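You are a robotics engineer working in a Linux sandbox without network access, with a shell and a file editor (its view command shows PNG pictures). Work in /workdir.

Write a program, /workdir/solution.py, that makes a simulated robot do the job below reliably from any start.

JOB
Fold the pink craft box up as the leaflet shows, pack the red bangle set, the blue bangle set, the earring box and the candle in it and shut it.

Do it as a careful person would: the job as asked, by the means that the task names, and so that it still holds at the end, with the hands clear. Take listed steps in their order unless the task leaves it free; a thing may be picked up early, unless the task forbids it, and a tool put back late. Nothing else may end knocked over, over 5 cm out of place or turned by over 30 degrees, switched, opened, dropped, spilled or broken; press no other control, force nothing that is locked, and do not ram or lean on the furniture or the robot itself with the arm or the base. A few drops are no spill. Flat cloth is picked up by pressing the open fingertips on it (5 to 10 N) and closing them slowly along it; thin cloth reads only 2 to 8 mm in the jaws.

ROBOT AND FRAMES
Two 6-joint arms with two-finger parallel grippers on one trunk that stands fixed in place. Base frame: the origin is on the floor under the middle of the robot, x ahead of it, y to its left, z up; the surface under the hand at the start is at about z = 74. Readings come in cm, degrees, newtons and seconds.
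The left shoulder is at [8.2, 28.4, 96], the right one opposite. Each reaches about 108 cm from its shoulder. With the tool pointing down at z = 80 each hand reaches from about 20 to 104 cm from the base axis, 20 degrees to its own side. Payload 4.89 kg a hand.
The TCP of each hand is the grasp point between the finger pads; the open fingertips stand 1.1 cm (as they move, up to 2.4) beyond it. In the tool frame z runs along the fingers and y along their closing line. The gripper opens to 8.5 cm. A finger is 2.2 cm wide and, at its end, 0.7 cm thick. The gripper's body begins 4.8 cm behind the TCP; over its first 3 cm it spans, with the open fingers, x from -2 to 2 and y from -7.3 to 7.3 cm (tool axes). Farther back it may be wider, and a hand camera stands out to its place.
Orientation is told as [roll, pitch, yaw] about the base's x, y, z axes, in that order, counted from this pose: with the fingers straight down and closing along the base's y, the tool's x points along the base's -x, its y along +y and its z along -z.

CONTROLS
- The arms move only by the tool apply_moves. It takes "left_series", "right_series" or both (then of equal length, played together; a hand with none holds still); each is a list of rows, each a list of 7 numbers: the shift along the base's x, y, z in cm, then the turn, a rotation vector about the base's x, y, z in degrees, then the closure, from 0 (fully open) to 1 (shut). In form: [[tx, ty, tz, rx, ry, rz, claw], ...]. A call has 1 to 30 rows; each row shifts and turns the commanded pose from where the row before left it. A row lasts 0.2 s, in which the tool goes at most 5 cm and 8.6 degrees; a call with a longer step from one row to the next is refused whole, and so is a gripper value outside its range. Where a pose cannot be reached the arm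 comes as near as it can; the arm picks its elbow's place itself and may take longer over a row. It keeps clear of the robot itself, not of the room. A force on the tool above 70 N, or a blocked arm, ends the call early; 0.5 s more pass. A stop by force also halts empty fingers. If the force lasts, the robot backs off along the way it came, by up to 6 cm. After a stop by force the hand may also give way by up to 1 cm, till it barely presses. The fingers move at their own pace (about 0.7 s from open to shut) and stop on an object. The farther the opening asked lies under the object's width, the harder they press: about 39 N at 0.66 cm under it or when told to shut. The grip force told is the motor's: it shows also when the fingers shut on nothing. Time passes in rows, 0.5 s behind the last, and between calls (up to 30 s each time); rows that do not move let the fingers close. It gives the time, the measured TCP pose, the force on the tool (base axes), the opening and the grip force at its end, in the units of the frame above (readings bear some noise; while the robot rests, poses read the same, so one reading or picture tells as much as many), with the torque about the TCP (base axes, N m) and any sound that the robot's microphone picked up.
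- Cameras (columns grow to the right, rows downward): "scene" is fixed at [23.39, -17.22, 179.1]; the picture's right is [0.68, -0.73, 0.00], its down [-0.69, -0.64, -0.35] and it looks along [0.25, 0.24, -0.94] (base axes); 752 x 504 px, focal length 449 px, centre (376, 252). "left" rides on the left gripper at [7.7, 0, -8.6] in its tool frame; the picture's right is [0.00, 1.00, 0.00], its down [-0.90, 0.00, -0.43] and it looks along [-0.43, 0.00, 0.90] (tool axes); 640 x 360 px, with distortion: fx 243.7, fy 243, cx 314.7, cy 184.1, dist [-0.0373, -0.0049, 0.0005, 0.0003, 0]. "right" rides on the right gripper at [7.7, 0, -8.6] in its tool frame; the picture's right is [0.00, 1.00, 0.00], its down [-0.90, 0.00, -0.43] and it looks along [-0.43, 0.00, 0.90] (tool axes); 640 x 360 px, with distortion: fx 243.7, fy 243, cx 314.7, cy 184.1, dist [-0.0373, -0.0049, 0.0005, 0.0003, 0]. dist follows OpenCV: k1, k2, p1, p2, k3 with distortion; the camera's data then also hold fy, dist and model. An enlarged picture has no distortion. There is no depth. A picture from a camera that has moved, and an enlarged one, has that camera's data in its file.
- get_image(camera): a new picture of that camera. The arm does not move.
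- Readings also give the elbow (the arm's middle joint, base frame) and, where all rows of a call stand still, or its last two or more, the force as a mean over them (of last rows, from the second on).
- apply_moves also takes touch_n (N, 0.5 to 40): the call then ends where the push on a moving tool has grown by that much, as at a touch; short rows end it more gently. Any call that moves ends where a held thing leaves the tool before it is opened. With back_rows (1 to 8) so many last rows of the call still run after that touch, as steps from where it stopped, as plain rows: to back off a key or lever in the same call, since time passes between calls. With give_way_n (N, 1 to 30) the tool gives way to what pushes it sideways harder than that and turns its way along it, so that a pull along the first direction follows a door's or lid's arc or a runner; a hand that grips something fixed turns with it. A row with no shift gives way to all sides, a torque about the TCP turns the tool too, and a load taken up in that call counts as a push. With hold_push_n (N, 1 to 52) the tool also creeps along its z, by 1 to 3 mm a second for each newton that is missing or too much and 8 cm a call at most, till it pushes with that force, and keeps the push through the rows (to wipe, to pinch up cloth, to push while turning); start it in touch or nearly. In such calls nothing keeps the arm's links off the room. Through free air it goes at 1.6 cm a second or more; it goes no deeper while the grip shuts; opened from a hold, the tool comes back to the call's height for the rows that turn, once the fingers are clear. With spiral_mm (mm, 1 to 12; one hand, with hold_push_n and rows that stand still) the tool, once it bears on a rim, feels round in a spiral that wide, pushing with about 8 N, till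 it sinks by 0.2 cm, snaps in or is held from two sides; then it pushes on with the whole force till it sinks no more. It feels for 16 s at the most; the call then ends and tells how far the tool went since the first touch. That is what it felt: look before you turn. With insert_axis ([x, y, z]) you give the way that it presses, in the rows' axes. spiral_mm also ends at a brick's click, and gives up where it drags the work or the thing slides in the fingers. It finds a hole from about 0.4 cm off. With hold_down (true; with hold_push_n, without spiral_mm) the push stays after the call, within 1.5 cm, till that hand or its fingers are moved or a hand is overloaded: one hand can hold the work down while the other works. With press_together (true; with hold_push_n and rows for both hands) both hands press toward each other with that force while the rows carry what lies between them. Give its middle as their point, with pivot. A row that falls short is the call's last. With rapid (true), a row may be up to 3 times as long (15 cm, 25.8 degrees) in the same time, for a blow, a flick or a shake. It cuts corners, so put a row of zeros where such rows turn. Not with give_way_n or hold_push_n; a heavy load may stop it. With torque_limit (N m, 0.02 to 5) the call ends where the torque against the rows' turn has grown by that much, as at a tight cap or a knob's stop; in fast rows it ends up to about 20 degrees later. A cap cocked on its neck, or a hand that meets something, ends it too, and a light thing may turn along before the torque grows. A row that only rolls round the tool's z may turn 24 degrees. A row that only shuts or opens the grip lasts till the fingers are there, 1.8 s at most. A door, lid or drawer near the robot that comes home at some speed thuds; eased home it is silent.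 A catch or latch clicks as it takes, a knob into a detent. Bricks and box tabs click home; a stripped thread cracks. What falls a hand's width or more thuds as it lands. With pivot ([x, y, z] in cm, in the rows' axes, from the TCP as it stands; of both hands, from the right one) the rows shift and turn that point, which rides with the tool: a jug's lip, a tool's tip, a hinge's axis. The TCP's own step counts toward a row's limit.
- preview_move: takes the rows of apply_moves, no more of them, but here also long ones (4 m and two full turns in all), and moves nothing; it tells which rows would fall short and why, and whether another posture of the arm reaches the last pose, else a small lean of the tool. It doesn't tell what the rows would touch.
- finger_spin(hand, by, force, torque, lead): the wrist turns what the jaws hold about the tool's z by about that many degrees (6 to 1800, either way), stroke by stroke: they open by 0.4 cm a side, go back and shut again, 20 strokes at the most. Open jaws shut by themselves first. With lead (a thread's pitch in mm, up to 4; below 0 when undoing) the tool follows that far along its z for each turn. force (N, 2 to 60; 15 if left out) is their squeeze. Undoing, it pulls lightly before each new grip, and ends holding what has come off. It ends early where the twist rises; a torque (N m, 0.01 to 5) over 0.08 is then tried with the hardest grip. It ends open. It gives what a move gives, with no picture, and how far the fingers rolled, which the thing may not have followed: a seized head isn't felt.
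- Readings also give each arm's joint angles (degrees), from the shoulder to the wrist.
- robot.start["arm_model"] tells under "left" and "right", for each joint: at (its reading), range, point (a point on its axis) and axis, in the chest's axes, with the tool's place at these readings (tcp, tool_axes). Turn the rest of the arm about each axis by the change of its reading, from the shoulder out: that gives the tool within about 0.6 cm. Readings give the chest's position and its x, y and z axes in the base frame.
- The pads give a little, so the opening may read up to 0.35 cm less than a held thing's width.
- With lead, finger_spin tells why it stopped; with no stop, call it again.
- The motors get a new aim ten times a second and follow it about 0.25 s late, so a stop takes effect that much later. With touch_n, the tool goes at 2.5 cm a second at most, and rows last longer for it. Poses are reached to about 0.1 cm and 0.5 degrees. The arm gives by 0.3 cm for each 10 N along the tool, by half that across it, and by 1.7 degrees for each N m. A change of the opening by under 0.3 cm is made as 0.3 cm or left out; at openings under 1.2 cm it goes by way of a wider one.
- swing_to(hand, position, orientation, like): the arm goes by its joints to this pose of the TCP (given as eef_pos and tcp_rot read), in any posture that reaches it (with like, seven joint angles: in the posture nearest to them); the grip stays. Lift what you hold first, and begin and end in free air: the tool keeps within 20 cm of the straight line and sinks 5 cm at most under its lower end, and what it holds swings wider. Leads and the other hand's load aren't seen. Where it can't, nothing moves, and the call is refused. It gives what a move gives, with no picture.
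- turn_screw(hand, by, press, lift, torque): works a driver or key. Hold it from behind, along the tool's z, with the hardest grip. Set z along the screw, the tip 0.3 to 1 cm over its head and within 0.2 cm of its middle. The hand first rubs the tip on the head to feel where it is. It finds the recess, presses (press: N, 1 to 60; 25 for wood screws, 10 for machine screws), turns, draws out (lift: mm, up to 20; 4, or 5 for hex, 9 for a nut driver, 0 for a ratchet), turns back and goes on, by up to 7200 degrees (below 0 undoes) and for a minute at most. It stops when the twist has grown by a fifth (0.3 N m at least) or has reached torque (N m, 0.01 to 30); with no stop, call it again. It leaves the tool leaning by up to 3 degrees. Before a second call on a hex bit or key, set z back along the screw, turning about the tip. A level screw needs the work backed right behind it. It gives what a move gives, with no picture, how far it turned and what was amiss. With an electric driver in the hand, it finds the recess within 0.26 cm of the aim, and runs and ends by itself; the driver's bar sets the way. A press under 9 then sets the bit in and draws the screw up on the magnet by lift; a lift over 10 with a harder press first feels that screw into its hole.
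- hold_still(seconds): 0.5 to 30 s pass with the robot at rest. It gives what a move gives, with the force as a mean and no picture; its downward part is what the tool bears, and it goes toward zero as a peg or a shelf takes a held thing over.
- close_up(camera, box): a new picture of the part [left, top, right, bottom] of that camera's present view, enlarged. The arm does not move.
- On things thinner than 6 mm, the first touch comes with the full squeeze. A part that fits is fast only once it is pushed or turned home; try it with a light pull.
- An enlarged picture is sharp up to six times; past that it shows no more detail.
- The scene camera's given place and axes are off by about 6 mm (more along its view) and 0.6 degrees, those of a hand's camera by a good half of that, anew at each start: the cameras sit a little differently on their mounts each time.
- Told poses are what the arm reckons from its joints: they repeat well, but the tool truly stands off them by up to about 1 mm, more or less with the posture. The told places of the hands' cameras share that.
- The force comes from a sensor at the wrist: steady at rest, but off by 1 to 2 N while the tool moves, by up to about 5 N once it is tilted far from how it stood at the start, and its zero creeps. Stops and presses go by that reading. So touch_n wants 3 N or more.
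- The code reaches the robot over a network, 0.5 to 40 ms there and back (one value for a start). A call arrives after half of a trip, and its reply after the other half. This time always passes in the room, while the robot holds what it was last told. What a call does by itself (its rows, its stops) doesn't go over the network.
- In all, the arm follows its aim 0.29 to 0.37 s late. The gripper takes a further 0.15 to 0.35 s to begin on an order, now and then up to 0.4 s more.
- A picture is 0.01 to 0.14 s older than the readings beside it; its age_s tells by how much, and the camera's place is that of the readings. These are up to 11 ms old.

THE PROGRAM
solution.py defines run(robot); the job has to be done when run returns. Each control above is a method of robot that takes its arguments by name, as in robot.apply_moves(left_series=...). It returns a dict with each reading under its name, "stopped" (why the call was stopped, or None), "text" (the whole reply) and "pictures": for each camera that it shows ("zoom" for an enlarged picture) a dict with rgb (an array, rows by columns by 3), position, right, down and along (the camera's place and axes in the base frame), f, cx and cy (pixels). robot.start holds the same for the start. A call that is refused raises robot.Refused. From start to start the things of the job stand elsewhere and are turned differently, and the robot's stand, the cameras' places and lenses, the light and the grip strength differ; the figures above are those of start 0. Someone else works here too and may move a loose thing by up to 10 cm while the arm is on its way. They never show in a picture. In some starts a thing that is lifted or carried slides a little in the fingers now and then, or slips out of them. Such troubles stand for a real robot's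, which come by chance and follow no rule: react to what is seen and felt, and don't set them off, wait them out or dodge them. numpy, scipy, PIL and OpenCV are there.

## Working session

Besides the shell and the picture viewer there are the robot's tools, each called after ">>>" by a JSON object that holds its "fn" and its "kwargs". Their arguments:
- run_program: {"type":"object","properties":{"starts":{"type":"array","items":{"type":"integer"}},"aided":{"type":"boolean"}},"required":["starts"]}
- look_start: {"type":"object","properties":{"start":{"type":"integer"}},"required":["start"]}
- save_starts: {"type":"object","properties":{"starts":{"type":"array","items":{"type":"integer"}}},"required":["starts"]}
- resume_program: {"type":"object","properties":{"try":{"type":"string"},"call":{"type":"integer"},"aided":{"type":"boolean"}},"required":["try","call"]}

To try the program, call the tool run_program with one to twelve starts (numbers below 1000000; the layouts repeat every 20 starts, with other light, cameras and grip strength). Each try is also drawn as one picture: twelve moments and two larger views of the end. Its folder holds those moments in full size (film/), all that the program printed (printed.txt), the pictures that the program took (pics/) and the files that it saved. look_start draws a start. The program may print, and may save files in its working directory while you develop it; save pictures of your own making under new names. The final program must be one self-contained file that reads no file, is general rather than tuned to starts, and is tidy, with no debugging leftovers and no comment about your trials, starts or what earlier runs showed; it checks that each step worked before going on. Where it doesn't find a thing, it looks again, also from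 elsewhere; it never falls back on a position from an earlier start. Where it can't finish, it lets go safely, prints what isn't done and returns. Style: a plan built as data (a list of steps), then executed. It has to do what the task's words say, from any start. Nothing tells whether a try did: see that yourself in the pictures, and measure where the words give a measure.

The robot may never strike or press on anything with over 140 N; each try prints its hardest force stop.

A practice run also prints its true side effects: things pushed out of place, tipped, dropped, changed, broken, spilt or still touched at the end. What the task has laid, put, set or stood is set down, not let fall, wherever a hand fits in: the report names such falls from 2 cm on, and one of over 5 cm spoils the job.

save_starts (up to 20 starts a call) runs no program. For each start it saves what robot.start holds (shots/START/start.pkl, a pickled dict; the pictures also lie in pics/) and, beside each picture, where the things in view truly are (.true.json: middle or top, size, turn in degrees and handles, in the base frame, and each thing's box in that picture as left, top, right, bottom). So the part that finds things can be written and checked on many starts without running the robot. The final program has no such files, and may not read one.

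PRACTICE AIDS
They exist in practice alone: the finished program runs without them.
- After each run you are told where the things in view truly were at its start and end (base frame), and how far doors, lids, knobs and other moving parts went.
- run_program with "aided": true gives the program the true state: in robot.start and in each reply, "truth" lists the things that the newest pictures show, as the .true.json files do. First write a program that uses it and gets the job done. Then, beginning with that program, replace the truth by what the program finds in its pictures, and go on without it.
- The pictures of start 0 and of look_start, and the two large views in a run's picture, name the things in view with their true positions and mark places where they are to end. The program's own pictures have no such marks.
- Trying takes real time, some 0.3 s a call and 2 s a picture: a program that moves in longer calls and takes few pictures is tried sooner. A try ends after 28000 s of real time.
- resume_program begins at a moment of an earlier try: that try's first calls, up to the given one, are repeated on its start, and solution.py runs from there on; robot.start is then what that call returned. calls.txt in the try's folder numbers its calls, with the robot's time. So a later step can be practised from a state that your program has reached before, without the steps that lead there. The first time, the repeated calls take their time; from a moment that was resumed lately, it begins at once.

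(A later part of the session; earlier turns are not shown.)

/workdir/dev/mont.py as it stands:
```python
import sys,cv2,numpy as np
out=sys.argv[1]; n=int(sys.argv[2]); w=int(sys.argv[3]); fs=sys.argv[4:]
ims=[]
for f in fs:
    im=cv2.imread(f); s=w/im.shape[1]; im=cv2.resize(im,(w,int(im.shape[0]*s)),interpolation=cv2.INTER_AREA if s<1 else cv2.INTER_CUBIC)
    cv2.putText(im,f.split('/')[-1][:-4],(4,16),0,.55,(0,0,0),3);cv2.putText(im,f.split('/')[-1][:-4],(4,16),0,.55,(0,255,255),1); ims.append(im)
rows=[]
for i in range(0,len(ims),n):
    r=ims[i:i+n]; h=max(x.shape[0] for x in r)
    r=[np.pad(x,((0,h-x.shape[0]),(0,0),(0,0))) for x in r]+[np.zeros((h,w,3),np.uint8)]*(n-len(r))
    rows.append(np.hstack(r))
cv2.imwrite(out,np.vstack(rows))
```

>>> {"fn": "run_program", "kwargs": {"starts": [3,14,17,8], "aided": true}}

```text
start 3: the program ran to its end; ended at 153 s after 97 calls; force stops 0; side effects: none; picture: runs/033_start3/film.png
truly, at the start (base frame, cm): pink craft box middle [38.8, 6.6, 74.1], turned -105.0 degrees; bangle set middle [34.2, 27.6, 74.9], turned -141.0 degrees; pink craft box inside top [39.0, 6.5, 74.3], turned -105.0 degrees; bangle set middle [44.4, -16.6, 74.9], turned -22.0 degrees; earring box middle [60.4, 20.3, 74.9], turned 67.0 degrees; candle middle [32.7, -16.4, 74.9], turned -57.0 degrees; pink craft box left back ear middle [50.5, 14.2, 74.1], turned to 0.0 degrees (shut 90.0, open 0.0); pink craft box left lid wing middle [59.2, 10.8, 74.1], turned to 0.0 degrees (shut 90.0, open 0.0); pink craft box left side middle [41.5, 16.6, 74.1], turned to 0.0 degrees (shut 90.0, open 0.0); pink craft box right lid wing middle [54.3, -7.3, 74.1], turned to 0.0 degrees (shut 90.0, open 0.0); pearl coil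 middle [55.6, -33.4, 74.5], turned 170.0 degrees; pink craft box lid flap middle [64.7, -0.4, 74.1], turned to 0.0 degrees (shut 90.0, open 0.0); pink craft box right back ear middle [45.2, -5.9, 74.1], turned to 0.0 degrees (shut 90.0, open 0.0); pearl coil middle [49.0, -33.4, 74.5], turned 40.0 degrees; pink craft box lid middle [56.5, 1.8, 74.1], turned to -0.0 degrees (shut 90.0, open 0.0); pink craft box left front ear middle [32.2, 19.1, 74.1], turned to -0.0 degrees (shut 90.0, open 0.0)
truly, at the end (base frame, cm): pink craft box middle [39.9, 6.3, 74.1], turned -105.0 degrees; bangle set middle [34.2, 27.6, 74.9], turned -141.0 degrees; pink craft box inside top [40.0, 6.2, 74.3], turned -105.0 degrees; bangle set middle [44.4, -16.6, 74.9], turned -22.0 degrees; earring box middle [60.4, 20.3, 74.9], turned 67.0 degrees; candle middle [32.7, -16.4, 74.9], turned -57.0 degrees; pink craft box left side middle [42.3, 15.1, 76.2], turned to 65.4 degrees (shut 90.0, open 0.0); pink craft box right side middle [37.6, -2.2, 76.3], turned to 72.6 degrees (shut 90.0, open 0.0); pink craft box left back ear middle [48.5, 11.0, 77.2], turned to 84.6 degrees (shut 90.0, open 0.0); pink craft box left front ear middle [34.8, 14.4, 77.4], turned to 85.5 degrees (shut 90.0, open 0.0); pink craft box right back ear middle [46.6, -4.7, 76.3], turned to -0.8 degrees (shut 90.0, open 0.0); pink craft box right front ear middle [28.2, 0.3, 76.3], turned to -0.8 degrees (shut 90.0, open 0.0); pink craft box back wall middle [49.0, 3.8, 74.2], turned to 0.0 degrees (shut 90.0, open 0.0); pink craft box front wall middle [30.8, 8.8, 74.2], turned to 0.0 degrees (shut 90.0, open 0.0); pink craft box wall top middle [28.3, 9.5, 74.2], turned to -0.0 degrees (shut 90.0, open 0.0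); pink craft box inner wall middle [25.8, 10.1, 74.2], turned to -0.0 degrees (shut 90.0, open 0.0)
truly, parts that move: pink craft box left back ear turns from 90 (shut) to 0 (open) degrees: 0 at the start, -5.4 to 131.7 on the way, 84.6 at the end; pink craft box left lid wing turns from 90 (shut) to 0 (open) degrees: 0 at the start, 0 to 0 on the way, -0 at the end; pink craft box left side turns from 90 (shut) to 0 (open) degrees: 0 at the start, 0 to 137.3 on the way, 65.4 at the end; pink craft box right lid wing turns from 90 (shut) to 0 (open) degrees: 0 at the start, 0 to 0 on the way, 0 at the end; pink craft box lid flap turns from 90 (shut) to 0 (open) degrees: 0 at the start, 0 to 0 on the way, 0 at the end; pink craft box right back ear turns from 90 (shut) to 0 (open) degrees: 0 at the start, -8.1 to 0.1 on the way, -0.8 at the end; pink craft box lid turns from 90 (shut) to 0 (open) degrees: -0 at the start, -0 to -0 on the way, -0 at the end; pink craft box left front ear turns from 90 (shut) to 0 (open) degrees: -0 at the start, -5.4 to 136.1 on the way, 85.5 at the end
fold the left ears in: the left ears do not stand square
Not done: fold the left ears in; fold the right ears in; raise the front wall; roll the inner wall over the ears; lock the tabs; make room at the back; fold the right wing; fold the left wing; fold the flap; raise the back wall and the lid; pack the red bangle set; pack the blue bangle set; pack the earring box; pack the candle; shut the lid; take the hands away

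start 14: the program ran to its end; ended at 231 s after 135 calls; force stops 0; side effects: none; picture: runs/033_start14/film.png
truly, at the start (base frame, cm): pink craft box middle [44.6, 8.8, 74.1], turned -129.0 degrees; bangle set middle [31.4, 25.5, 74.9], turned -123.0 degrees; pink craft box inside top [44.7, 8.7, 74.3], turned -129.0 degrees; bangle set middle [53.5, -24.3, 74.9], turned -10.0 degrees; earring box middle [52.2, 26.5, 74.9], turned -78.0 degrees; candle middle [34.9, -19.0, 74.9], turned 169.0 degrees; pink craft box lid flap middle [65.4, -8.0, 74.1], turned to 0.0 degrees (shut 90.0, open 0.0); pink craft box right lid wing middle [53.1, -10.2, 74.1], turned to 0.0 degrees (shut 90.0, open 0.0); pink craft box left side middle [51.1, 16.9, 74.1], turned to 0.0 degrees (shut 90.0, open 0.0); pink craft box lid middle [58.8, -2.7, 74.1], turned to 0.0 degrees (shut 90.0, open 0.0); pink craft box left front ear middle [43.6, 23.0, 74.1], turned to -0.0 degrees (shut 90.0, open 0.0); pearl coil middle [55.6, -33.4, 74.5], turned 170.0 degrees; pink craft box left back ear middle [58.4, 11.0, 74.1], turned to 0.0 degrees (shut 90.0, open 0.0); pink craft box right back ear middle [45.3, -5.2, 74.1], turned to 0.0 degrees (shut 90.0, open 0.0); pink craft box left lid wing middle [64.9, 4.4, 74.1], turned to 0.0 degrees (shut 90.0, open 0.0); pearl coil middle [49.0, -33.4, 74.5], turned 40.0 degrees
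truly, at the end (base frame, cm): pink craft box middle [45.2, 8.8, 74.1], turned -129.0 degrees; bangle set middle [31.4, 25.5, 74.9], turned -123.0 degrees; pink craft box inside top [45.3, 8.7, 74.3], turned -129.0 degrees; bangle set middle [53.5, -24.3, 74.9], turned -10.0 degrees; earring box middle [52.2, 26.5, 74.9], turned -78.0 degrees; candle middle [34.9, -19.0, 74.9], turned 169.0 degrees; pink craft box right back ear middle [46.7, -0.5, 77.0], turned to 84.3 degrees (shut 90.0, open 0.0); pink craft box left back ear middle [54.7, 9.4, 77.0], turned to 83.9 degrees (shut 90.0, open 0.0); pink craft box back wall middle [52.5, 2.9, 74.2], turned to 0.0 degrees (shut 90.0, open 0.0); pink craft box inner wall middle [36.3, 16.0, 79.9], turned to 27.9 degrees (shut 90.0, open 0.0); pink craft box right side middle [39.7, 2.0, 76.3], turned to 73.5 degrees (shut 90.0, open 0.0); pink craft box left side middle [50.7, 15.7, 76.3], turned to 72.9 degrees (shut 90.0, open 0.0); pink craft box wall top middle [36.8, 15.6, 77.4], turned to 6.6 degrees (shut 90.0, open 0.0); pink craft box lid middle [59.4, -2.7, 74.2], turned to -0.0 degrees (shut 90.0, open 0.0); pink craft box front wall middle [38.3, 14.4, 75.7], turned to 42.2 degrees (shut 90.0, open 0.0); pink craft box right front ear middle [35.9, 8.6, 77.1], turned to 84.7 degrees (shut 90.0, open 0.0)
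truly, parts that move: pink craft box lid flap turns from 90 (shut) to 0 (open) degrees: 0 at the start, 0 to 0 on the way, 0 at the end; pink craft box right lid wing turns from 90 (shut) to 0 (open) degrees: 0 at the start, 0 to 0 on the way, -0 at the end; pink craft box left side turns from 90 (shut) to 0 (open) degrees: 0 at the start, 0 to 137.7 on the way, 72.9 at the end; pink craft box lid turns from 90 (shut) to 0 (open) degrees: 0 at the start, -0.3 to 0 on the way, -0 at the end; pink craft box left front ear turns from 90 (shut) to 0 (open) degrees: -0 at the start, -6.2 to 133.4 on the way, 88.4 at the end; pink craft box left back ear turns from 90 (shut) to 0 (open) degrees: 0 at the start, -6.2 to 132.4 on the way, 83.9 at the end; pink craft box right back ear turns from 90 (shut) to 0 (open) degrees: 0 at the start, -9.8 to 133.3 on the way, 84.3 at the end; pink craft box left lid wing turns from 90 (shut) to 0 (open) degrees: 0 at the start, 0 to 0 on the way, -0 at the end
roll the inner wall over the ears: the card is not held down
Not done: roll the inner wall over the ears; lock the tabs; make room at the back; fold the right wing; fold the left wing; fold the flap; raise the back wall and the lid; pack the red bangle set; pack the blue bangle set; pack the earring box; pack the candle; shut the lid; take the hands away

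start 17: the program ran to its end; ended at 59 s after 39 calls; force stops 0; side effects: none; picture: runs/033_start17/film.png
truly, at the start (base frame, cm): pink craft box middle [37.4, -8.1, 74.1], turned -110.0 degrees; bangle set middle [31.6, 13.9, 74.9], turned -52.0 degrees; pink craft box inside top [37.6, -8.2, 74.3], turned -110.0 degrees; bangle set middle [36.2, -28.9, 74.9], turned 6.0 degrees; earring box middle [50.7, 11.0, 74.9], turned -63.0 degrees; candle middle [50.7, -39.5, 74.9], turned -81.0 degrees; pearl coil middle [50.6, -48.4, 74.5], turned 170.0 degrees; pearl coil middle [44.0, -48.4, 74.5], turned 40.0 degrees; pink craft box right lid wing middle [51.7, -23.3, 74.1], turned to 0.0 degrees (shut 90.0, open 0.0); pearl coil middle [50.6, -55.0, 74.5], turned -80.0 degrees; pearl coil middle [37.4, -48.4, 74.5], turned 110.0 degrees; pearl coil middle [44.0, -55.0, 74.5], turned -150.0 degrees; pink craft box right back ear middle [42.7, -21.1, 74.1], turned to 0.0 degrees (shut 90.0, open 0.0); pink craft box left back ear middle [49.8, -1.5, 74.1], turned to 0.0 degrees (shut 90.0, open 0.0); pearl coil middle [37.4, -55.0, 74.5], turned 5.0 degrees; pink craft box lid flap middle [62.6, -17.2, 74.1], turned to 0.0 degrees (shut 90.0, open 0.0)
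truly, at the end (base frame, cm): pink craft box middle [37.5, -8.1, 74.2], turned -110.0 degrees; bangle set middle [31.6, 13.9, 74.9], turned -52.0 degrees; pink craft box inside top [37.7, -8.1, 74.3], turned -110.0 degrees; bangle set middle [36.2, -28.9, 74.9], turned 6.0 degrees; earring box middle [50.7, 11.0, 74.9], turned -63.0 degrees; candle middle [50.7, -39.5, 74.9], turned -81.0 degrees; pink craft box right side middle [34.0, -17.7, 75.1], turned to 24.0 degrees (shut 90.0, open 0.0); pink craft box left side middle [41.0, 1.7, 74.2], turned to 0.1 degrees (shut 90.0, open 0.0); pink craft box back wall middle [46.4, -11.3, 74.2], turned to 0.0 degrees (shut 90.0, open 0.0); pink craft box front wall middle [28.6, -4.9, 74.2], turned to 0.0 degrees (shut 90.0, open 0.0); pink craft box right back ear middle [42.8, -20.9, 75.1], turned to 0.1 degrees (shut 90.0, open 0.0); pink craft box left back ear middle [49.8, -1.5, 74.2], turned to 0.1 degrees (shut 90.0, open 0.0); pink craft box right front ear middle [24.9, -14.4, 75.1], turned to -0.0 degrees (shut 90.0, open 0.0); pink craft box left front ear middle [31.9, 5.0, 74.2], turned to 0.0 degrees (shut 90.0, open 0.0); pink craft box wall top middle [26.2, -4.0, 74.2], turned to -0.0 degrees (shut 90.0, open 0.0); pink craft box inner wall middle [23.8, -3.1, 74.2], turned to -0.0 degrees (shut 90.0, open 0.0)
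truly, parts that move: pink craft box right lid wing turns from 90 (shut) to 0 (open) degrees: 0 at the start, 0 to 0 on the way, -0 at the end; pink craft box right back ear turns from 90 (shut) to 0 (open) degrees: 0 at the start, 0 to 0.1 on the way, 0.1 at the end; pink craft box left back ear turns from 90 (shut) to 0 (open) degrees: 0 at the start, 0 to 0.1 on the way, 0.1 at the end; pink craft box lid flap turns from 90 (shut) to 0 (open) degrees: 0 at the start, 0 to 0 on the way, 0 at the end; pink craft box right side turns from 90 (shut) to 0 (open) degrees: 0 at the start, 0 to 24 on the way, 24 at the end; pink craft box back wall turns from 90 (shut) to 0 (open) degrees: -0 at the start, -0 to 0.1 on the way, 0 at the end; pink craft box left side turns from 90 (shut) to 0 (open) degrees: 0 at the start, 0 to 0.1 on the way, 0.1 at the end; pink craft box left lid wing turns from 90 (shut) to 0 (open) degrees: 0 at the start, 0 to 0 on the way, 0 at the end
fold the right side up: the right side slipped off the finger
Not done: fold the right side up; fold the left side up; make room at the front; fold the left ears in; fold the right ears in; raise the front wall; roll the inner wall over the ears; lock the tabs; make room at the back; fold the right wing; fold the left wing; fold the flap; raise the back wall and the lid; pack the red bangle set; pack the blue bangle set; pack the earring box; pack the candle; shut the lid; take the hands away

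start 8: the program ran to its end; ended at 242 s after 137 calls; force stops 0; side effects: none; picture: runs/033_start8/film.png
truly, at the start (base frame, cm): pink craft box middle [50.9, 10.3, 74.1], turned -86.0 degrees; bangle set middle [47.6, 31.0, 74.9], turned 11.0 degrees; pink craft box inside top [51.0, 10.4, 74.3], turned -86.0 degrees; bangle set middle [51.0, -10.2, 74.9], turned 130.0 degrees; earring box middle [56.7, 30.5, 74.9], turned 18.0 degrees; candle middle [49.3, -20.7, 74.9], turned -143.0 degrees; pink craft box left side middle [50.1, 20.7, 74.1], turned to 0.0 degrees (shut 90.0, open 0.0); pink craft box left back ear middle [59.5, 21.4, 74.1], turned to 0.0 degrees (shut 90.0, open 0.0); pink craft box left front ear middle [40.5, 20.0, 74.1], turned to -0.0 degrees (shut 90.0, open 0.0); pink craft box left lid wing middle [68.8, 21.0, 74.1], turned to 0.0 degrees (shut 90.0, open 0.0); pink craft box back wall middle [60.3, 11.0, 74.1], turned to -0.0 degrees (shut 90.0, open 0.0); pink craft box front wall middle [41.5, 9.7, 74.1], turned to -0.0 degrees (shut 90.0, open 0.0); pink craft box wall top middle [38.9, 9.5, 74.1], turned to -0.0 degrees (shut 90.0, open 0.0); pink craft box inner wall middle [36.3, 9.3, 74.1], turned to 0.0 degrees (shut 90.0, open 0.0); pink craft box lid middle [69.2, 11.6, 74.1], turned to 0.0 degrees (shut 90.0, open 0.0); pearl coil middle [54.0, -28.4, 74.5], turned 40.0 degrees
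truly, at the end (base frame, cm): pink craft box middle [51.5, 10.3, 74.1], turned -86.0 degrees; bangle set middle [47.6, 31.0, 74.9], turned 11.0 degrees; pink craft box inside top [51.7, 10.3, 74.3], turned -86.0 degrees; bangle set middle [51.0, -10.2, 74.9], turned 130.0 degrees; earring box middle [56.7, 30.5, 74.9], turned 18.0 degrees; candle middle [49.3, -20.7, 74.9], turned -143.0 degrees; pink craft box left back ear middle [58.2, 17.2, 77.0], turned to 83.6 degrees (shut 90.0, open 0.0); pink craft box right back ear middle [59.0, 4.5, 77.0], turned to 84.5 degrees (shut 90.0, open 0.0); pink craft box back wall middle [60.9, 11.0, 74.2], turned to 0.1 degrees (shut 90.0, open 0.0); pink craft box inner wall middle [40.0, 9.5, 79.8], turned to 27.8 degrees (shut 90.0, open 0.0); pink craft box left side middle [50.9, 19.1, 76.3], turned to 73.3 degrees (shut 90.0, open 0.0); pink craft box right side middle [52.2, 1.5, 76.3], turned to 73.0 degrees (shut 90.0, open 0.0); pink craft box wall top middle [40.8, 9.5, 77.4], turned to 7.3 degrees (shut 90.0, open 0.0); pink craft box lid middle [69.8, 11.6, 74.2], turned to -0.1 degrees (shut 90.0, open 0.0); pink craft box front wall middle [42.7, 9.7, 75.6], turned to 40.9 degrees (shut 90.0, open 0.0); pink craft box left front ear middle [44.0, 15.9, 77.1], turned to 83.9 degrees (shut 90.0, open 0.0)
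truly, parts that move: pink craft box left side turns from 90 (shut) to 0 (open) degrees: 0 at the start, 0 to 138.4 on the way, 73.3 at the end; pink craft box left back ear turns from 90 (shut) to 0 (open) degrees: 0 at the start, -7.8 to 135.4 on the way, 83.6 at the end; pink craft box left front ear turns from 90 (shut) to 0 (open) degrees: -0 at the start, -7.8 to 131.6 on the way, 83.9 at the end; pink craft box left lid wing turns from 90 (shut) to 0 (open) degrees: 0 at the start, 0 to 0 on the way, -0 at the end; pink craft box back wall turns from 90 (shut) to 0 (open) degrees: -0 at the start, -0 to 1.7 on the way, 0.1 at the end; pink craft box front wall turns from 90 (shut) to 0 (open) degrees: -0 at the start, -0.1 to 57.3 on the way, 40.9 at the end; pink craft box wall top turns from 90 (shut) to 0 (open) degrees: -0 at the start, -0 to 21.9 on the way, 7.3 at the end; pink craft box inner wall turns from 90 (shut) to 0 (open) degrees: 0 at the start, 0 to 65.2 on the way, 27.8 at the end
roll the inner wall over the ears: the card is not held down
Not done: roll the inner wall over the ears; lock the tabs; make room at the back; fold the right wing; fold the left wing; fold the flap; raise the back wall and the lid; pack the red bangle set; pack the blue bangle set; pack the earring box; pack the candle; shut the lid; take the hands away
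```

```bash
cd /workdir && tail -9 runs/033_start17/log.txt | cut -c1-190; echo; tail -16 runs/033_start3/log.txt | cut -c1-170; grep -h -A14 'STEP 7' runs/033_start14/log.txt runs/033_start8/log.txt| cut -c1-190; ls runs/033_start8/pics | tail; grep -n "hold\|press" runs/0{18,19,20,21}_start5/printed.txt | head
```

```text
[30 48s]    mv r 8 [ -0.09 -10.66   2.22] F [-0.1   0.28 -0.3 ] w 5.98 0.1
[31 50s]    mv r 5 [ 0.04 -9.74  2.21] F [  0.38 -13.62   0.5 ] w 6.23 7.2
[32 54s]    mv r 16 [ 0.04 -8.9   6.64] F [-0.02  0.63 -0.5 ] w 5.98 0.0
[33 56s]    mv r 7 [  0.1  -15.22   5.88] F [-0.28  0.75 -0.3 ] w 0.0 23.4
[37 56s]  look ['rs'] [ 37.91  -7.91 -19.67] err [-0.32 -0.32 -0.19] rs=0/24
[37 56s] TROUBLE the right side slipped off the finger
[38 58s]    mv l 4 [-0.24  3.89  9.94] F [ 0.72 -1.12  1.4 ] w 0.0 23.3
[39 59s]    mv r 3 [ -0.34 -15.4   11.36] F [ 0.15  0.16 -0.8 ] w 0.0 23.0
[39 59s] END real 90

[82 119s]    mv r 6 [ 0.03 -3.75  3.22] F [-1.49 -1.76 -0.1 ] w 0.0 25.9
[83 121s]    mv r 6 [ 0.05 -3.72  2.8 ] F [-5.76 -4.7  34.3 ] w 0.0 22.0
[84 122s]    mv l 1 [-10.53  12.16   8.59] F [ 1.69 -0.47  1.7 ] w 0.0 26.2
[85 128s]    mv l 30 [-4.85  6.23  5.68] F [ 1.58 -0.08  1.  ] w 0.0 26.0
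[86 132s]    mv l 9 [-9.57  6.67 10.55] F [ 1.14 -1.14  0.7 ] w 0.0 25.5
[87 134s]    mv l 7 [10.58 12.17  8.52] F [ 1.61 -0.18  1.1 ] w 0.0 25.8
[88 141s]    mv l 30 [4.87 6.17 5.71] F [2.17 0.39 1.2 ] w 0.0 25.8
[89 143s]    mv l 9 [ 9.59  6.63 10.56] F [ 1.82 -0.22  0.7 ] w 0.0 26.0
[90 145s]    mv l 6 [ 0.08 12.64  5.5 ] F [ 1.17 -0.09  1.  ] w 0.0 25.5
[91 148s]    mv l 12 [ 0.1  12.19 10.33] F [ 1.54 -0.3   0.5 ] w 0.0 25.8
[92 150s]    mv r 4 [ 0.04 -3.82  9.89] F [-1.27 -0.66 -1.7 ] w 0.0 25.9
[95 150s]  look ['lfe', 'lbe'] [ 39.96   6.23 -15.4 ] err [-0.09  0.05  0.11] ls=65/65 lfe=86/86 lbe=85/85 rs=73/73
[95 150s] TROUBLE the left ears do not stand square
[96 152s]    mv l 2 [ 0.13 12.17 13.26] F [ 0.95 -0.05  0.5 ] w 0.0 25.5
[97 153s]    mv r 2 [ 0.02 -3.82 12.89] F [-0.79 -1.67 -0.8 ] w 0.0 25.4
[97 153s] END real 232
[125 219s] STEP 7 roll the inner wall over the ears real 361
[125 219s]  plan l [-17.1    0.    12.81 -10.     0.    90.     3.8 ] r [  7.19   0.    10.51  16.     0.   180.     8.52] 0.0s
[126 221s]    mv l 3 [-17.12   0.09  12.77] F [ 0.95 -0.39  0.8 ] w 3.81 0.0
[127 223s]    mv r 5 [ 7.17 -0.01 10.56] F [1.02 0.17 0.  ] w 8.51 0.0
[130 223s]  look [] [ 45.12   8.74 -38.94] err [0.03 0.08 0.17] fw=43/43 wt=31/7 iw=3/28 ls=71/72 lfe=85/84 lbe=84/84 rs=75/73 rfe=88/85 rbe=85/84
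[131 225s]    mv r 6 [7.22 0.08 5.8 ] F [ 1.39 -0.29  4.6 ] w 8.58 0.9
[132 227s]    mv r 6 [7.27 0.05 4.32] F [ 0.93 -1.31 12.8 ] w 8.81 0.3
[133 229s]    mv r 6 [7.3  0.26 4.09] F [ 1.39 -0.29 19.3 ] w 8.81 0.1
[133 229s] TROUBLE the card is not held down
[134 230s]    mv l 2 [-16.9   -0.06  15.77] F [-0.3  -0.11  0.8 ] w 3.81 0.1
[135 231s]    mv r 3 [7.18 0.03 9.01] F [ 0.67 -0.36  0.1 ] w 8.51 0.0
[135 231s] END real 378
--
[127 227s] STEP 7 roll the inner wall over the ears real 350
[127 227s]  plan l [-17.1    0.    12.81 -10.    -0.   -90.     3.8 ] r [  7.33   0.    10.46  24.     0.   180.     8.52] 0.1s
[128 230s]    mv l 8 [-7.83 23.13 21.91] F [ 0.57 -0.44  0.1 ] w 0.0 21.9
[129 234s]    mv r 14 [ 7.36  0.07 10.37] F [-0.84 -0.44  0.1 ] w 8.51 0.1
[130 236s]    mv l 7 [-17.13   0.09  12.82] F [-0.08  0.31  0.2 ] w 3.84 0.0
[133 236s]  look [] [51.46 10.42  4.31] err [ 0.07 -0.02 -0.09] fw=40/42 wt=33/7 iw=4/28 ls=69/69 lfe=85/84 lbe=84/85 rs=67/67 rfe=85 rbe=84/84
[134 238s]    mv r 6 [7.48 0.   5.88] F [-0.34 -0.58  4.7 ] w 8.6 0.5
[135 240s]    mv r 6 [7.54 0.06 4.19] F [-0.42 -1.57  9.6 ] w 8.76 0.0
[135 240s] TROUBLE the card is not held down
[136 241s]    mv l 2 [-17.09   0.05  15.84] F [ 0.11  0.09 -0.4 ] w 3.84 0.0
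[137 242s]    mv r 3 [7.4  0.04 8.96] F [-0.45 -0.67 -0.7 ] w 8.51 0.1
[137 242s] END real 368
153_right.json
153_right.png
155_zoom.json
155_zoom.png
159_left.json
159_left.png
160_right.json
160_right.png
161_zoom.json
161_zoom.png
runs/021_start5/printed.txt:23:left_still pressing with: 22
```

```bash
cd /workdir && grep -n -A16 "^def ear" dev/lib.py | cut -c1-220; head -40 runs/021_start5/printed.txt | cut -c1-200; ls runs/021_start5 | tr '\n' ' '
```

```text
157:def ear(B,h,su,sv,wall,top=150,r=4.):
158-    """fold the ear at the corner su,sv inwards"""
159-    w=np.radians(wall); upv=V(0,sv*np.cos(w),np.sin(w)); inn=V(0,-sv*np.sin(w),np.cos(w)); d0=V(su,0,0)
160-    H=V(su*6.85,sv*8.15,.15)+2.2*upv
161-    R=ori(B,0,(0,sv,0),90-wall)
162-    def P(t,gap=0):
163-        t=np.radians(t); d=np.cos(t)*d0+np.sin(t)*inn; n=np.sin(t)*d0-np.cos(t)*inn
164-        return H+r*d+n*(.15+gap+1.1*abs(np.sin(t))+.75*abs(np.cos(t)))
165-    B.go(h,at(B,P(0,1)+5*Z,R,TIP),R,1); B.go(h,at(B,P(0,1),R,TIP),speed=2)
166-    B.path({h:[(at(B,P(t),R,TIP),None,None) for t in np.arange(0,top+1,7.5)]}); rest(B,h,5); show(B,h)
167-    look(B,f'ear{su}{sv}')
168-    B.path({h:[(at(B,P(t),R,TIP),None,None) for t in np.arange(top,60,-15)]})
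169-    B.go(h,B.cmd[h][0]+6*Z,speed=2)
170-def begin(robot):
171-    B=Bot(robot); B.sc=B.pic('scene'); B.F=truth_frame(B.truth); return B
172-def cw(w): return float(np.clip(1-w/8.52,0,1))
173-def roll_pt(Fa,ph,r,n):
None {'wall top': 86.8, 'inner wall': 62.5, 'front wall': 88.3, 'Rback ear': 88.6, 'Lback ear': 90.8, 'Lside': 91.7, 'Rside': 91.8} [50.44 -9.06] 4.5 [0]
    right t 221.1 pos [44.26 -9.58 78.37] cmd [44.27 -9.54 78.4 ] F [-2.5, -0.5, 1.3]  w 2.39
STOP stopped in row 1 (right hand): the held thing left the tool; the commanded pose is now the measured one
    right t 224.6 pos [44.33 -9.55 78.37] cmd [44.33 -9.55 78.35] F [1.8, -0.2, -1.2] [1.72, -0.37, -1.33] w 2.32
      {'wall top': 79.3, 'inner wall': 80.4, 'front wall': 90.5, 'back wall': 0.6, 'right back ear': 88.5, 'left back ear': 90.7, 'left side': 91.7, 'right side': 91.8}
    right t 227.3 pos [43.79 -9.54 78.58] cmd [43.75 -9.58 78.4 ] F [-0.5, -1.7, 3.0] [-0.83, -1.54, 2.75] w 1.16
      {'wall top': 68.6, 'inner wall': 111.4, 'front wall': 90.5, 'back wall': 0.9, 'right back ear': 88.4, 'left front ear': 90.0, 'right front ear': 90.0, 'left back ear': 90.7, 'left side': 91.7, '
22.3
    right t 229.6 pos [43.74 -9.54 78.42] cmd [43.75 -9.58 78.  ] F [-3.2, 0.3, 9.2] [-3.48, 0.46, 9.41] w 1.16
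      {'wall top': 69.1, 'inner wall': 110.9, 'front wall': 90.6, 'back wall': 0.8, 'right back ear': 88.6, 'left front ear': 90.0, 'right front ear': 90.0, 'left back ear': 90.9, 'left side': 91.7, '
22.9
    right t 231.8 pos [43.75 -9.54 78.42] cmd [43.75 -9.58 77.6 ] F [-5.7, -1.2, 21.0] [-5.7, -1.2, 21.1] w 1.16
      {'wall top': 69.3, 'inner wall': 110.7, 'front wall': 90.6, 'back wall': 0.7, 'right back ear': 88.6, 'left front ear': 90.0, 'right front ear': 90.0, 'left back ear': 90.9, 'left side': 91.7, '
23.2
    right t 234.0 pos [43.75 -9.53 78.39] cmd [43.75 -9.58 77.2 ] F [-8.2, -2.4, 31.5] [-8.25, -2.56, 31.63] w 1.16
      {'wall top': 70.7, 'inner wall': 109.4, 'front wall': 90.6, 'right back ear': 89.3, 'left front ear': 90.0, 'right front ear': 90.0, 'left back ear': 91.7, 'left side': 91.8, 'right side': 91.9}
23.2
clock: 234.0
left_eef_pos: [57.54, -8.69, 77.04]
left_tcp_rot: [1.0, -7.8, -175.6]
left_force: [0.0, 0.5, 21.5]
left_mean force: [0.19, 0.51, 21.66]
left_still pressing with: 22
left_ft_torque: [-0.43, -0.01, 0.05]
left_gripper_width: 8.8
left_finger_force: 0.1
left_joint angles: [31.9, 47.3, 0.0, 78.4, 120.0, 84.5, -143.9]
left_elbow: [32.09, 24.89, 124.8]
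right_eef_pos: [43.75, -9.53, 78.39]
right_tcp_rot: [6.9, 0.0, 94.5]
right_force: [-8.2, -2.4, 31.5]
right_mean force: [-8.25, -2.56, 31.63]
right_ft_torque: [0.06, -0.51, -0.03]
right_gripper_width: 1.16
right_finger_force: 23.2
right_joint angles: [23.8, 23.7, 0.0, 119.5, 136.7, 87.7, -70.8]
right_elbow: [21.41, -34.5, 134.9]
right joints allow a turn about the tool's z of: [240.0, -100.0]
chest position: [-0.09, 0.01, 96.0]
chest axes: [[1.0, 0.0, 0.0011], [0.0, 1.0, -0.0001], [-0.0011, 0.0001, 1.0]]
calls.txt end.pkl end.png end2.pkl end2.png film film.png hend.pkl hend.png pics printed.txt solution.py 
```

```bash
cd /workdir && ls runs/020_start5/*.png | tr '\n' ' '; head -12 runs/020_start5/printed.txt | cut -c1-230; python dev/mont.py /tmp/m.png 2 640 runs/020_start5/ears0.png runs/020_start5/ears1.png runs/020_start5/h55.png runs/020_start5/h118.png
```

```text
runs/020_start5/end.png runs/020_start5/end2.png runs/020_start5/film.png runs/020_start5/hend.png None {'wall top': 86.8, 'inner wall': 62.5, 'front wall': 88.3, 'Rback ear': 88.6, 'Lfront ear': 89.6, 'Rfront ear': 89.6, 'Lback ear': 90.8, 'Lside': 91.7, 'Rside': 91.8} [50.44 -9.06] 4.5 [0]
STOP stopped in row 1 (right hand): the held thing left the tool; the comma
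    right t 224.2 pos [44.29 -9.57 78.15] cmd [44.29 -9.57 78.13] F [1.1, -0.5, 0.0] [1.03, -0.55, 0.41] w 2.28
      {'wall top': 80.3, 'inner wall': 80.9, 'front wall': 90.5, 'right back ear': 88.9, 'right front ear': 90.5, 'left front ear': 90.3, 'left back ear': 91.0, 'right side': 91.8, 'left side': 91.7}
    right t 227.3 pos [43.98 -9.56 78.23] cmd [43.71 -9.59 78.18] F [-7.7, -0.6, 3.4] [-7.84, -0.7, 3.44] w 1.2
      {'wall top': 68.7, 'inner wall': 111.2, 'front wall': 90.6, 'right back ear': 90.9, 'right front ear': 90.0, 'left front ear': 90.0, 'left back ear': 93.2, 'right side': 91.8, 'left side': 91.7}
13.6
    right t 229.5 pos [43.95 -9.55 78.28] cmd [43.69 -9.59 78.23] F [-8.5, -0.6, 4.7] [-8.5, -0.48, 4.69] w 1.01
      {'wall top': 68.1, 'inner wall': 111.8, 'front wall': 90.6, 'right back ear': 91.8, 'right front ear': 90.0, 'left front ear': 90.0, 'left back ear': 94.2, 'right side': 91.8, 'left side': 91.7}
25.9
    right t 231.7 pos [43.88 -9.57 78.23] cmd [43.63 -9.6  78.27] F [-6.0, -0.4, 1.6] [-5.51, -0.36, 1.47] w 0.91
      {'wall top': 67.6, 'inner wall': 112.4, 'front wall': 90.4, 'right back ear': 92.0, 'right front ear': 89.8, 'left front ear': 89.8, 'left back ear': 94.4, 'right side': 92.0, 'left side': 91.8}[ WARN:0@0.012] global loadsave.cpp:275 findDecoder imread_('runs/020_start5/ears0.png'): can't open/read file: check file path/integrity
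Traceback (most recent call last):
  File "/workdir/dev/mont.py", line 5, in <module>
    im=cv2.imread(f); s=w/im.shape[1]; im=cv2.resize(im,(w,int(im.shape[0]*s)),interpolation=cv2.INTER_AREA if s<1 else cv2.INTER_CUBIC)
                          ^^^^^^^^
AttributeError: 'NoneType' object has no attribute 'shape'
```

View /tmp/m.png

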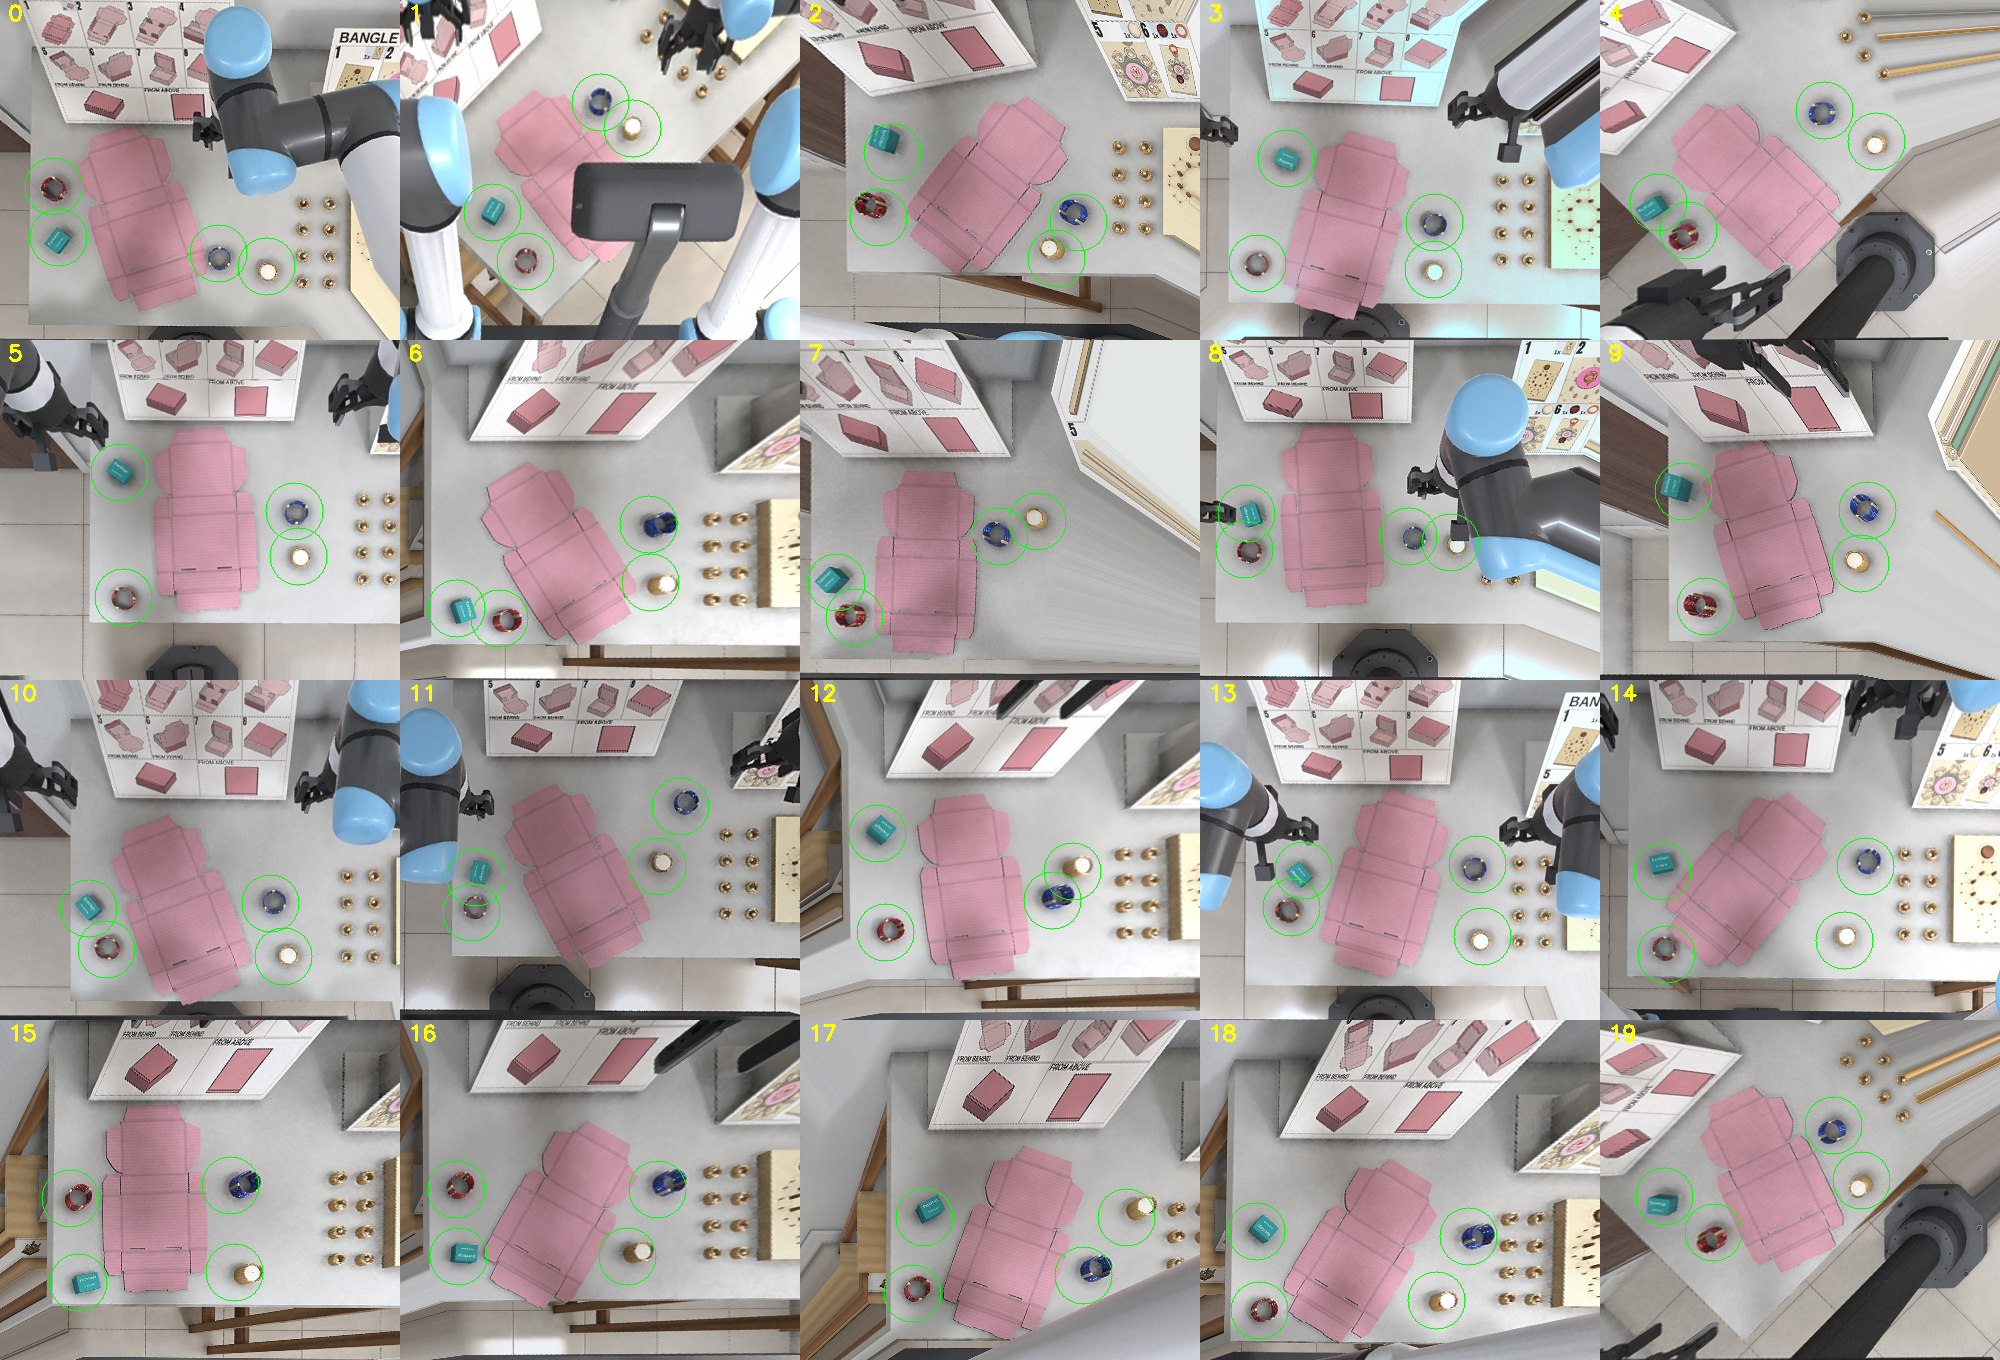

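```bash
cd /workdir && d=$(dirname $(ls runs/*/ears1.png | tail -1)); echo $d; head -8 $d/printed.txt | cut -c1-230; python dev/mont.py /tmp/m.png 2 560 $d/ears0.png $d/ears1.png $d/h55.png $d/r55.png
```

```text
runs/019_start5
None {'back wall': 0.7, 'Lback ear': 92.4, 'inner wall': 4.4, 'Rback ear': 91.0, 'wall top': 32.8, 'Lside': 71.0, 'front wall': 42.7, 'Rside': 71.1, 'Lfront ear': 90.3, 'Rfront ear': 90.5} [50.42 -9.06] 4.5 [0]
    left t 201.5 pos [57.35 -8.56 79.85] cmd [57.45 -8.51 79.65] F [-0.2, -0.2, 4.3]  w 8.61
      {'inner wall': 4.4, 'right back ear': 90.5, 'left back ear': 91.9, 'wall top': 32.8, 'front wall': 42.6, 'right side': 74.8, 'left side': 74.8, 'right front ear': 90.5, 'left front ear': 90.3}
    left t 204.2 pos [57.56 -8.68 78.04] cmd [57.45 -8.51 79.65] F [-0.4, -0.1, 21.0] [-0.45, 0.43, 12.67] w 8.8
None {'Rback ear': 87.4, 'Lback ear': 89.8, 'inner wall': 4.4, 'wall top': 32.8, 'Rside': 92.0, 'Lside': 92.0, 'front wall': 42.6, 'Lfront ear': 90.3} [50.4  -9.06] 4.7 [0]
[ 7.02 -0.23  2.99]
    right t 208.8 pos [39.86 -9.93 82.57] cmd [39.83 -9.93 82.61] F [-1.6, -0.2, 0.0]  w 3.76
p8 {'inner wall': 5.4, 'wall top': 41.7, 'Rback ear': 87.9, 'Lback ear': 90.2, 'front wall': 70.4, 'Lfront ear': 90.3, 'Rfront ear': 90.5, 'Rside': 92.1, 'Lside': 92.0} [50.4  -9.06] 4.7 [0]
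```

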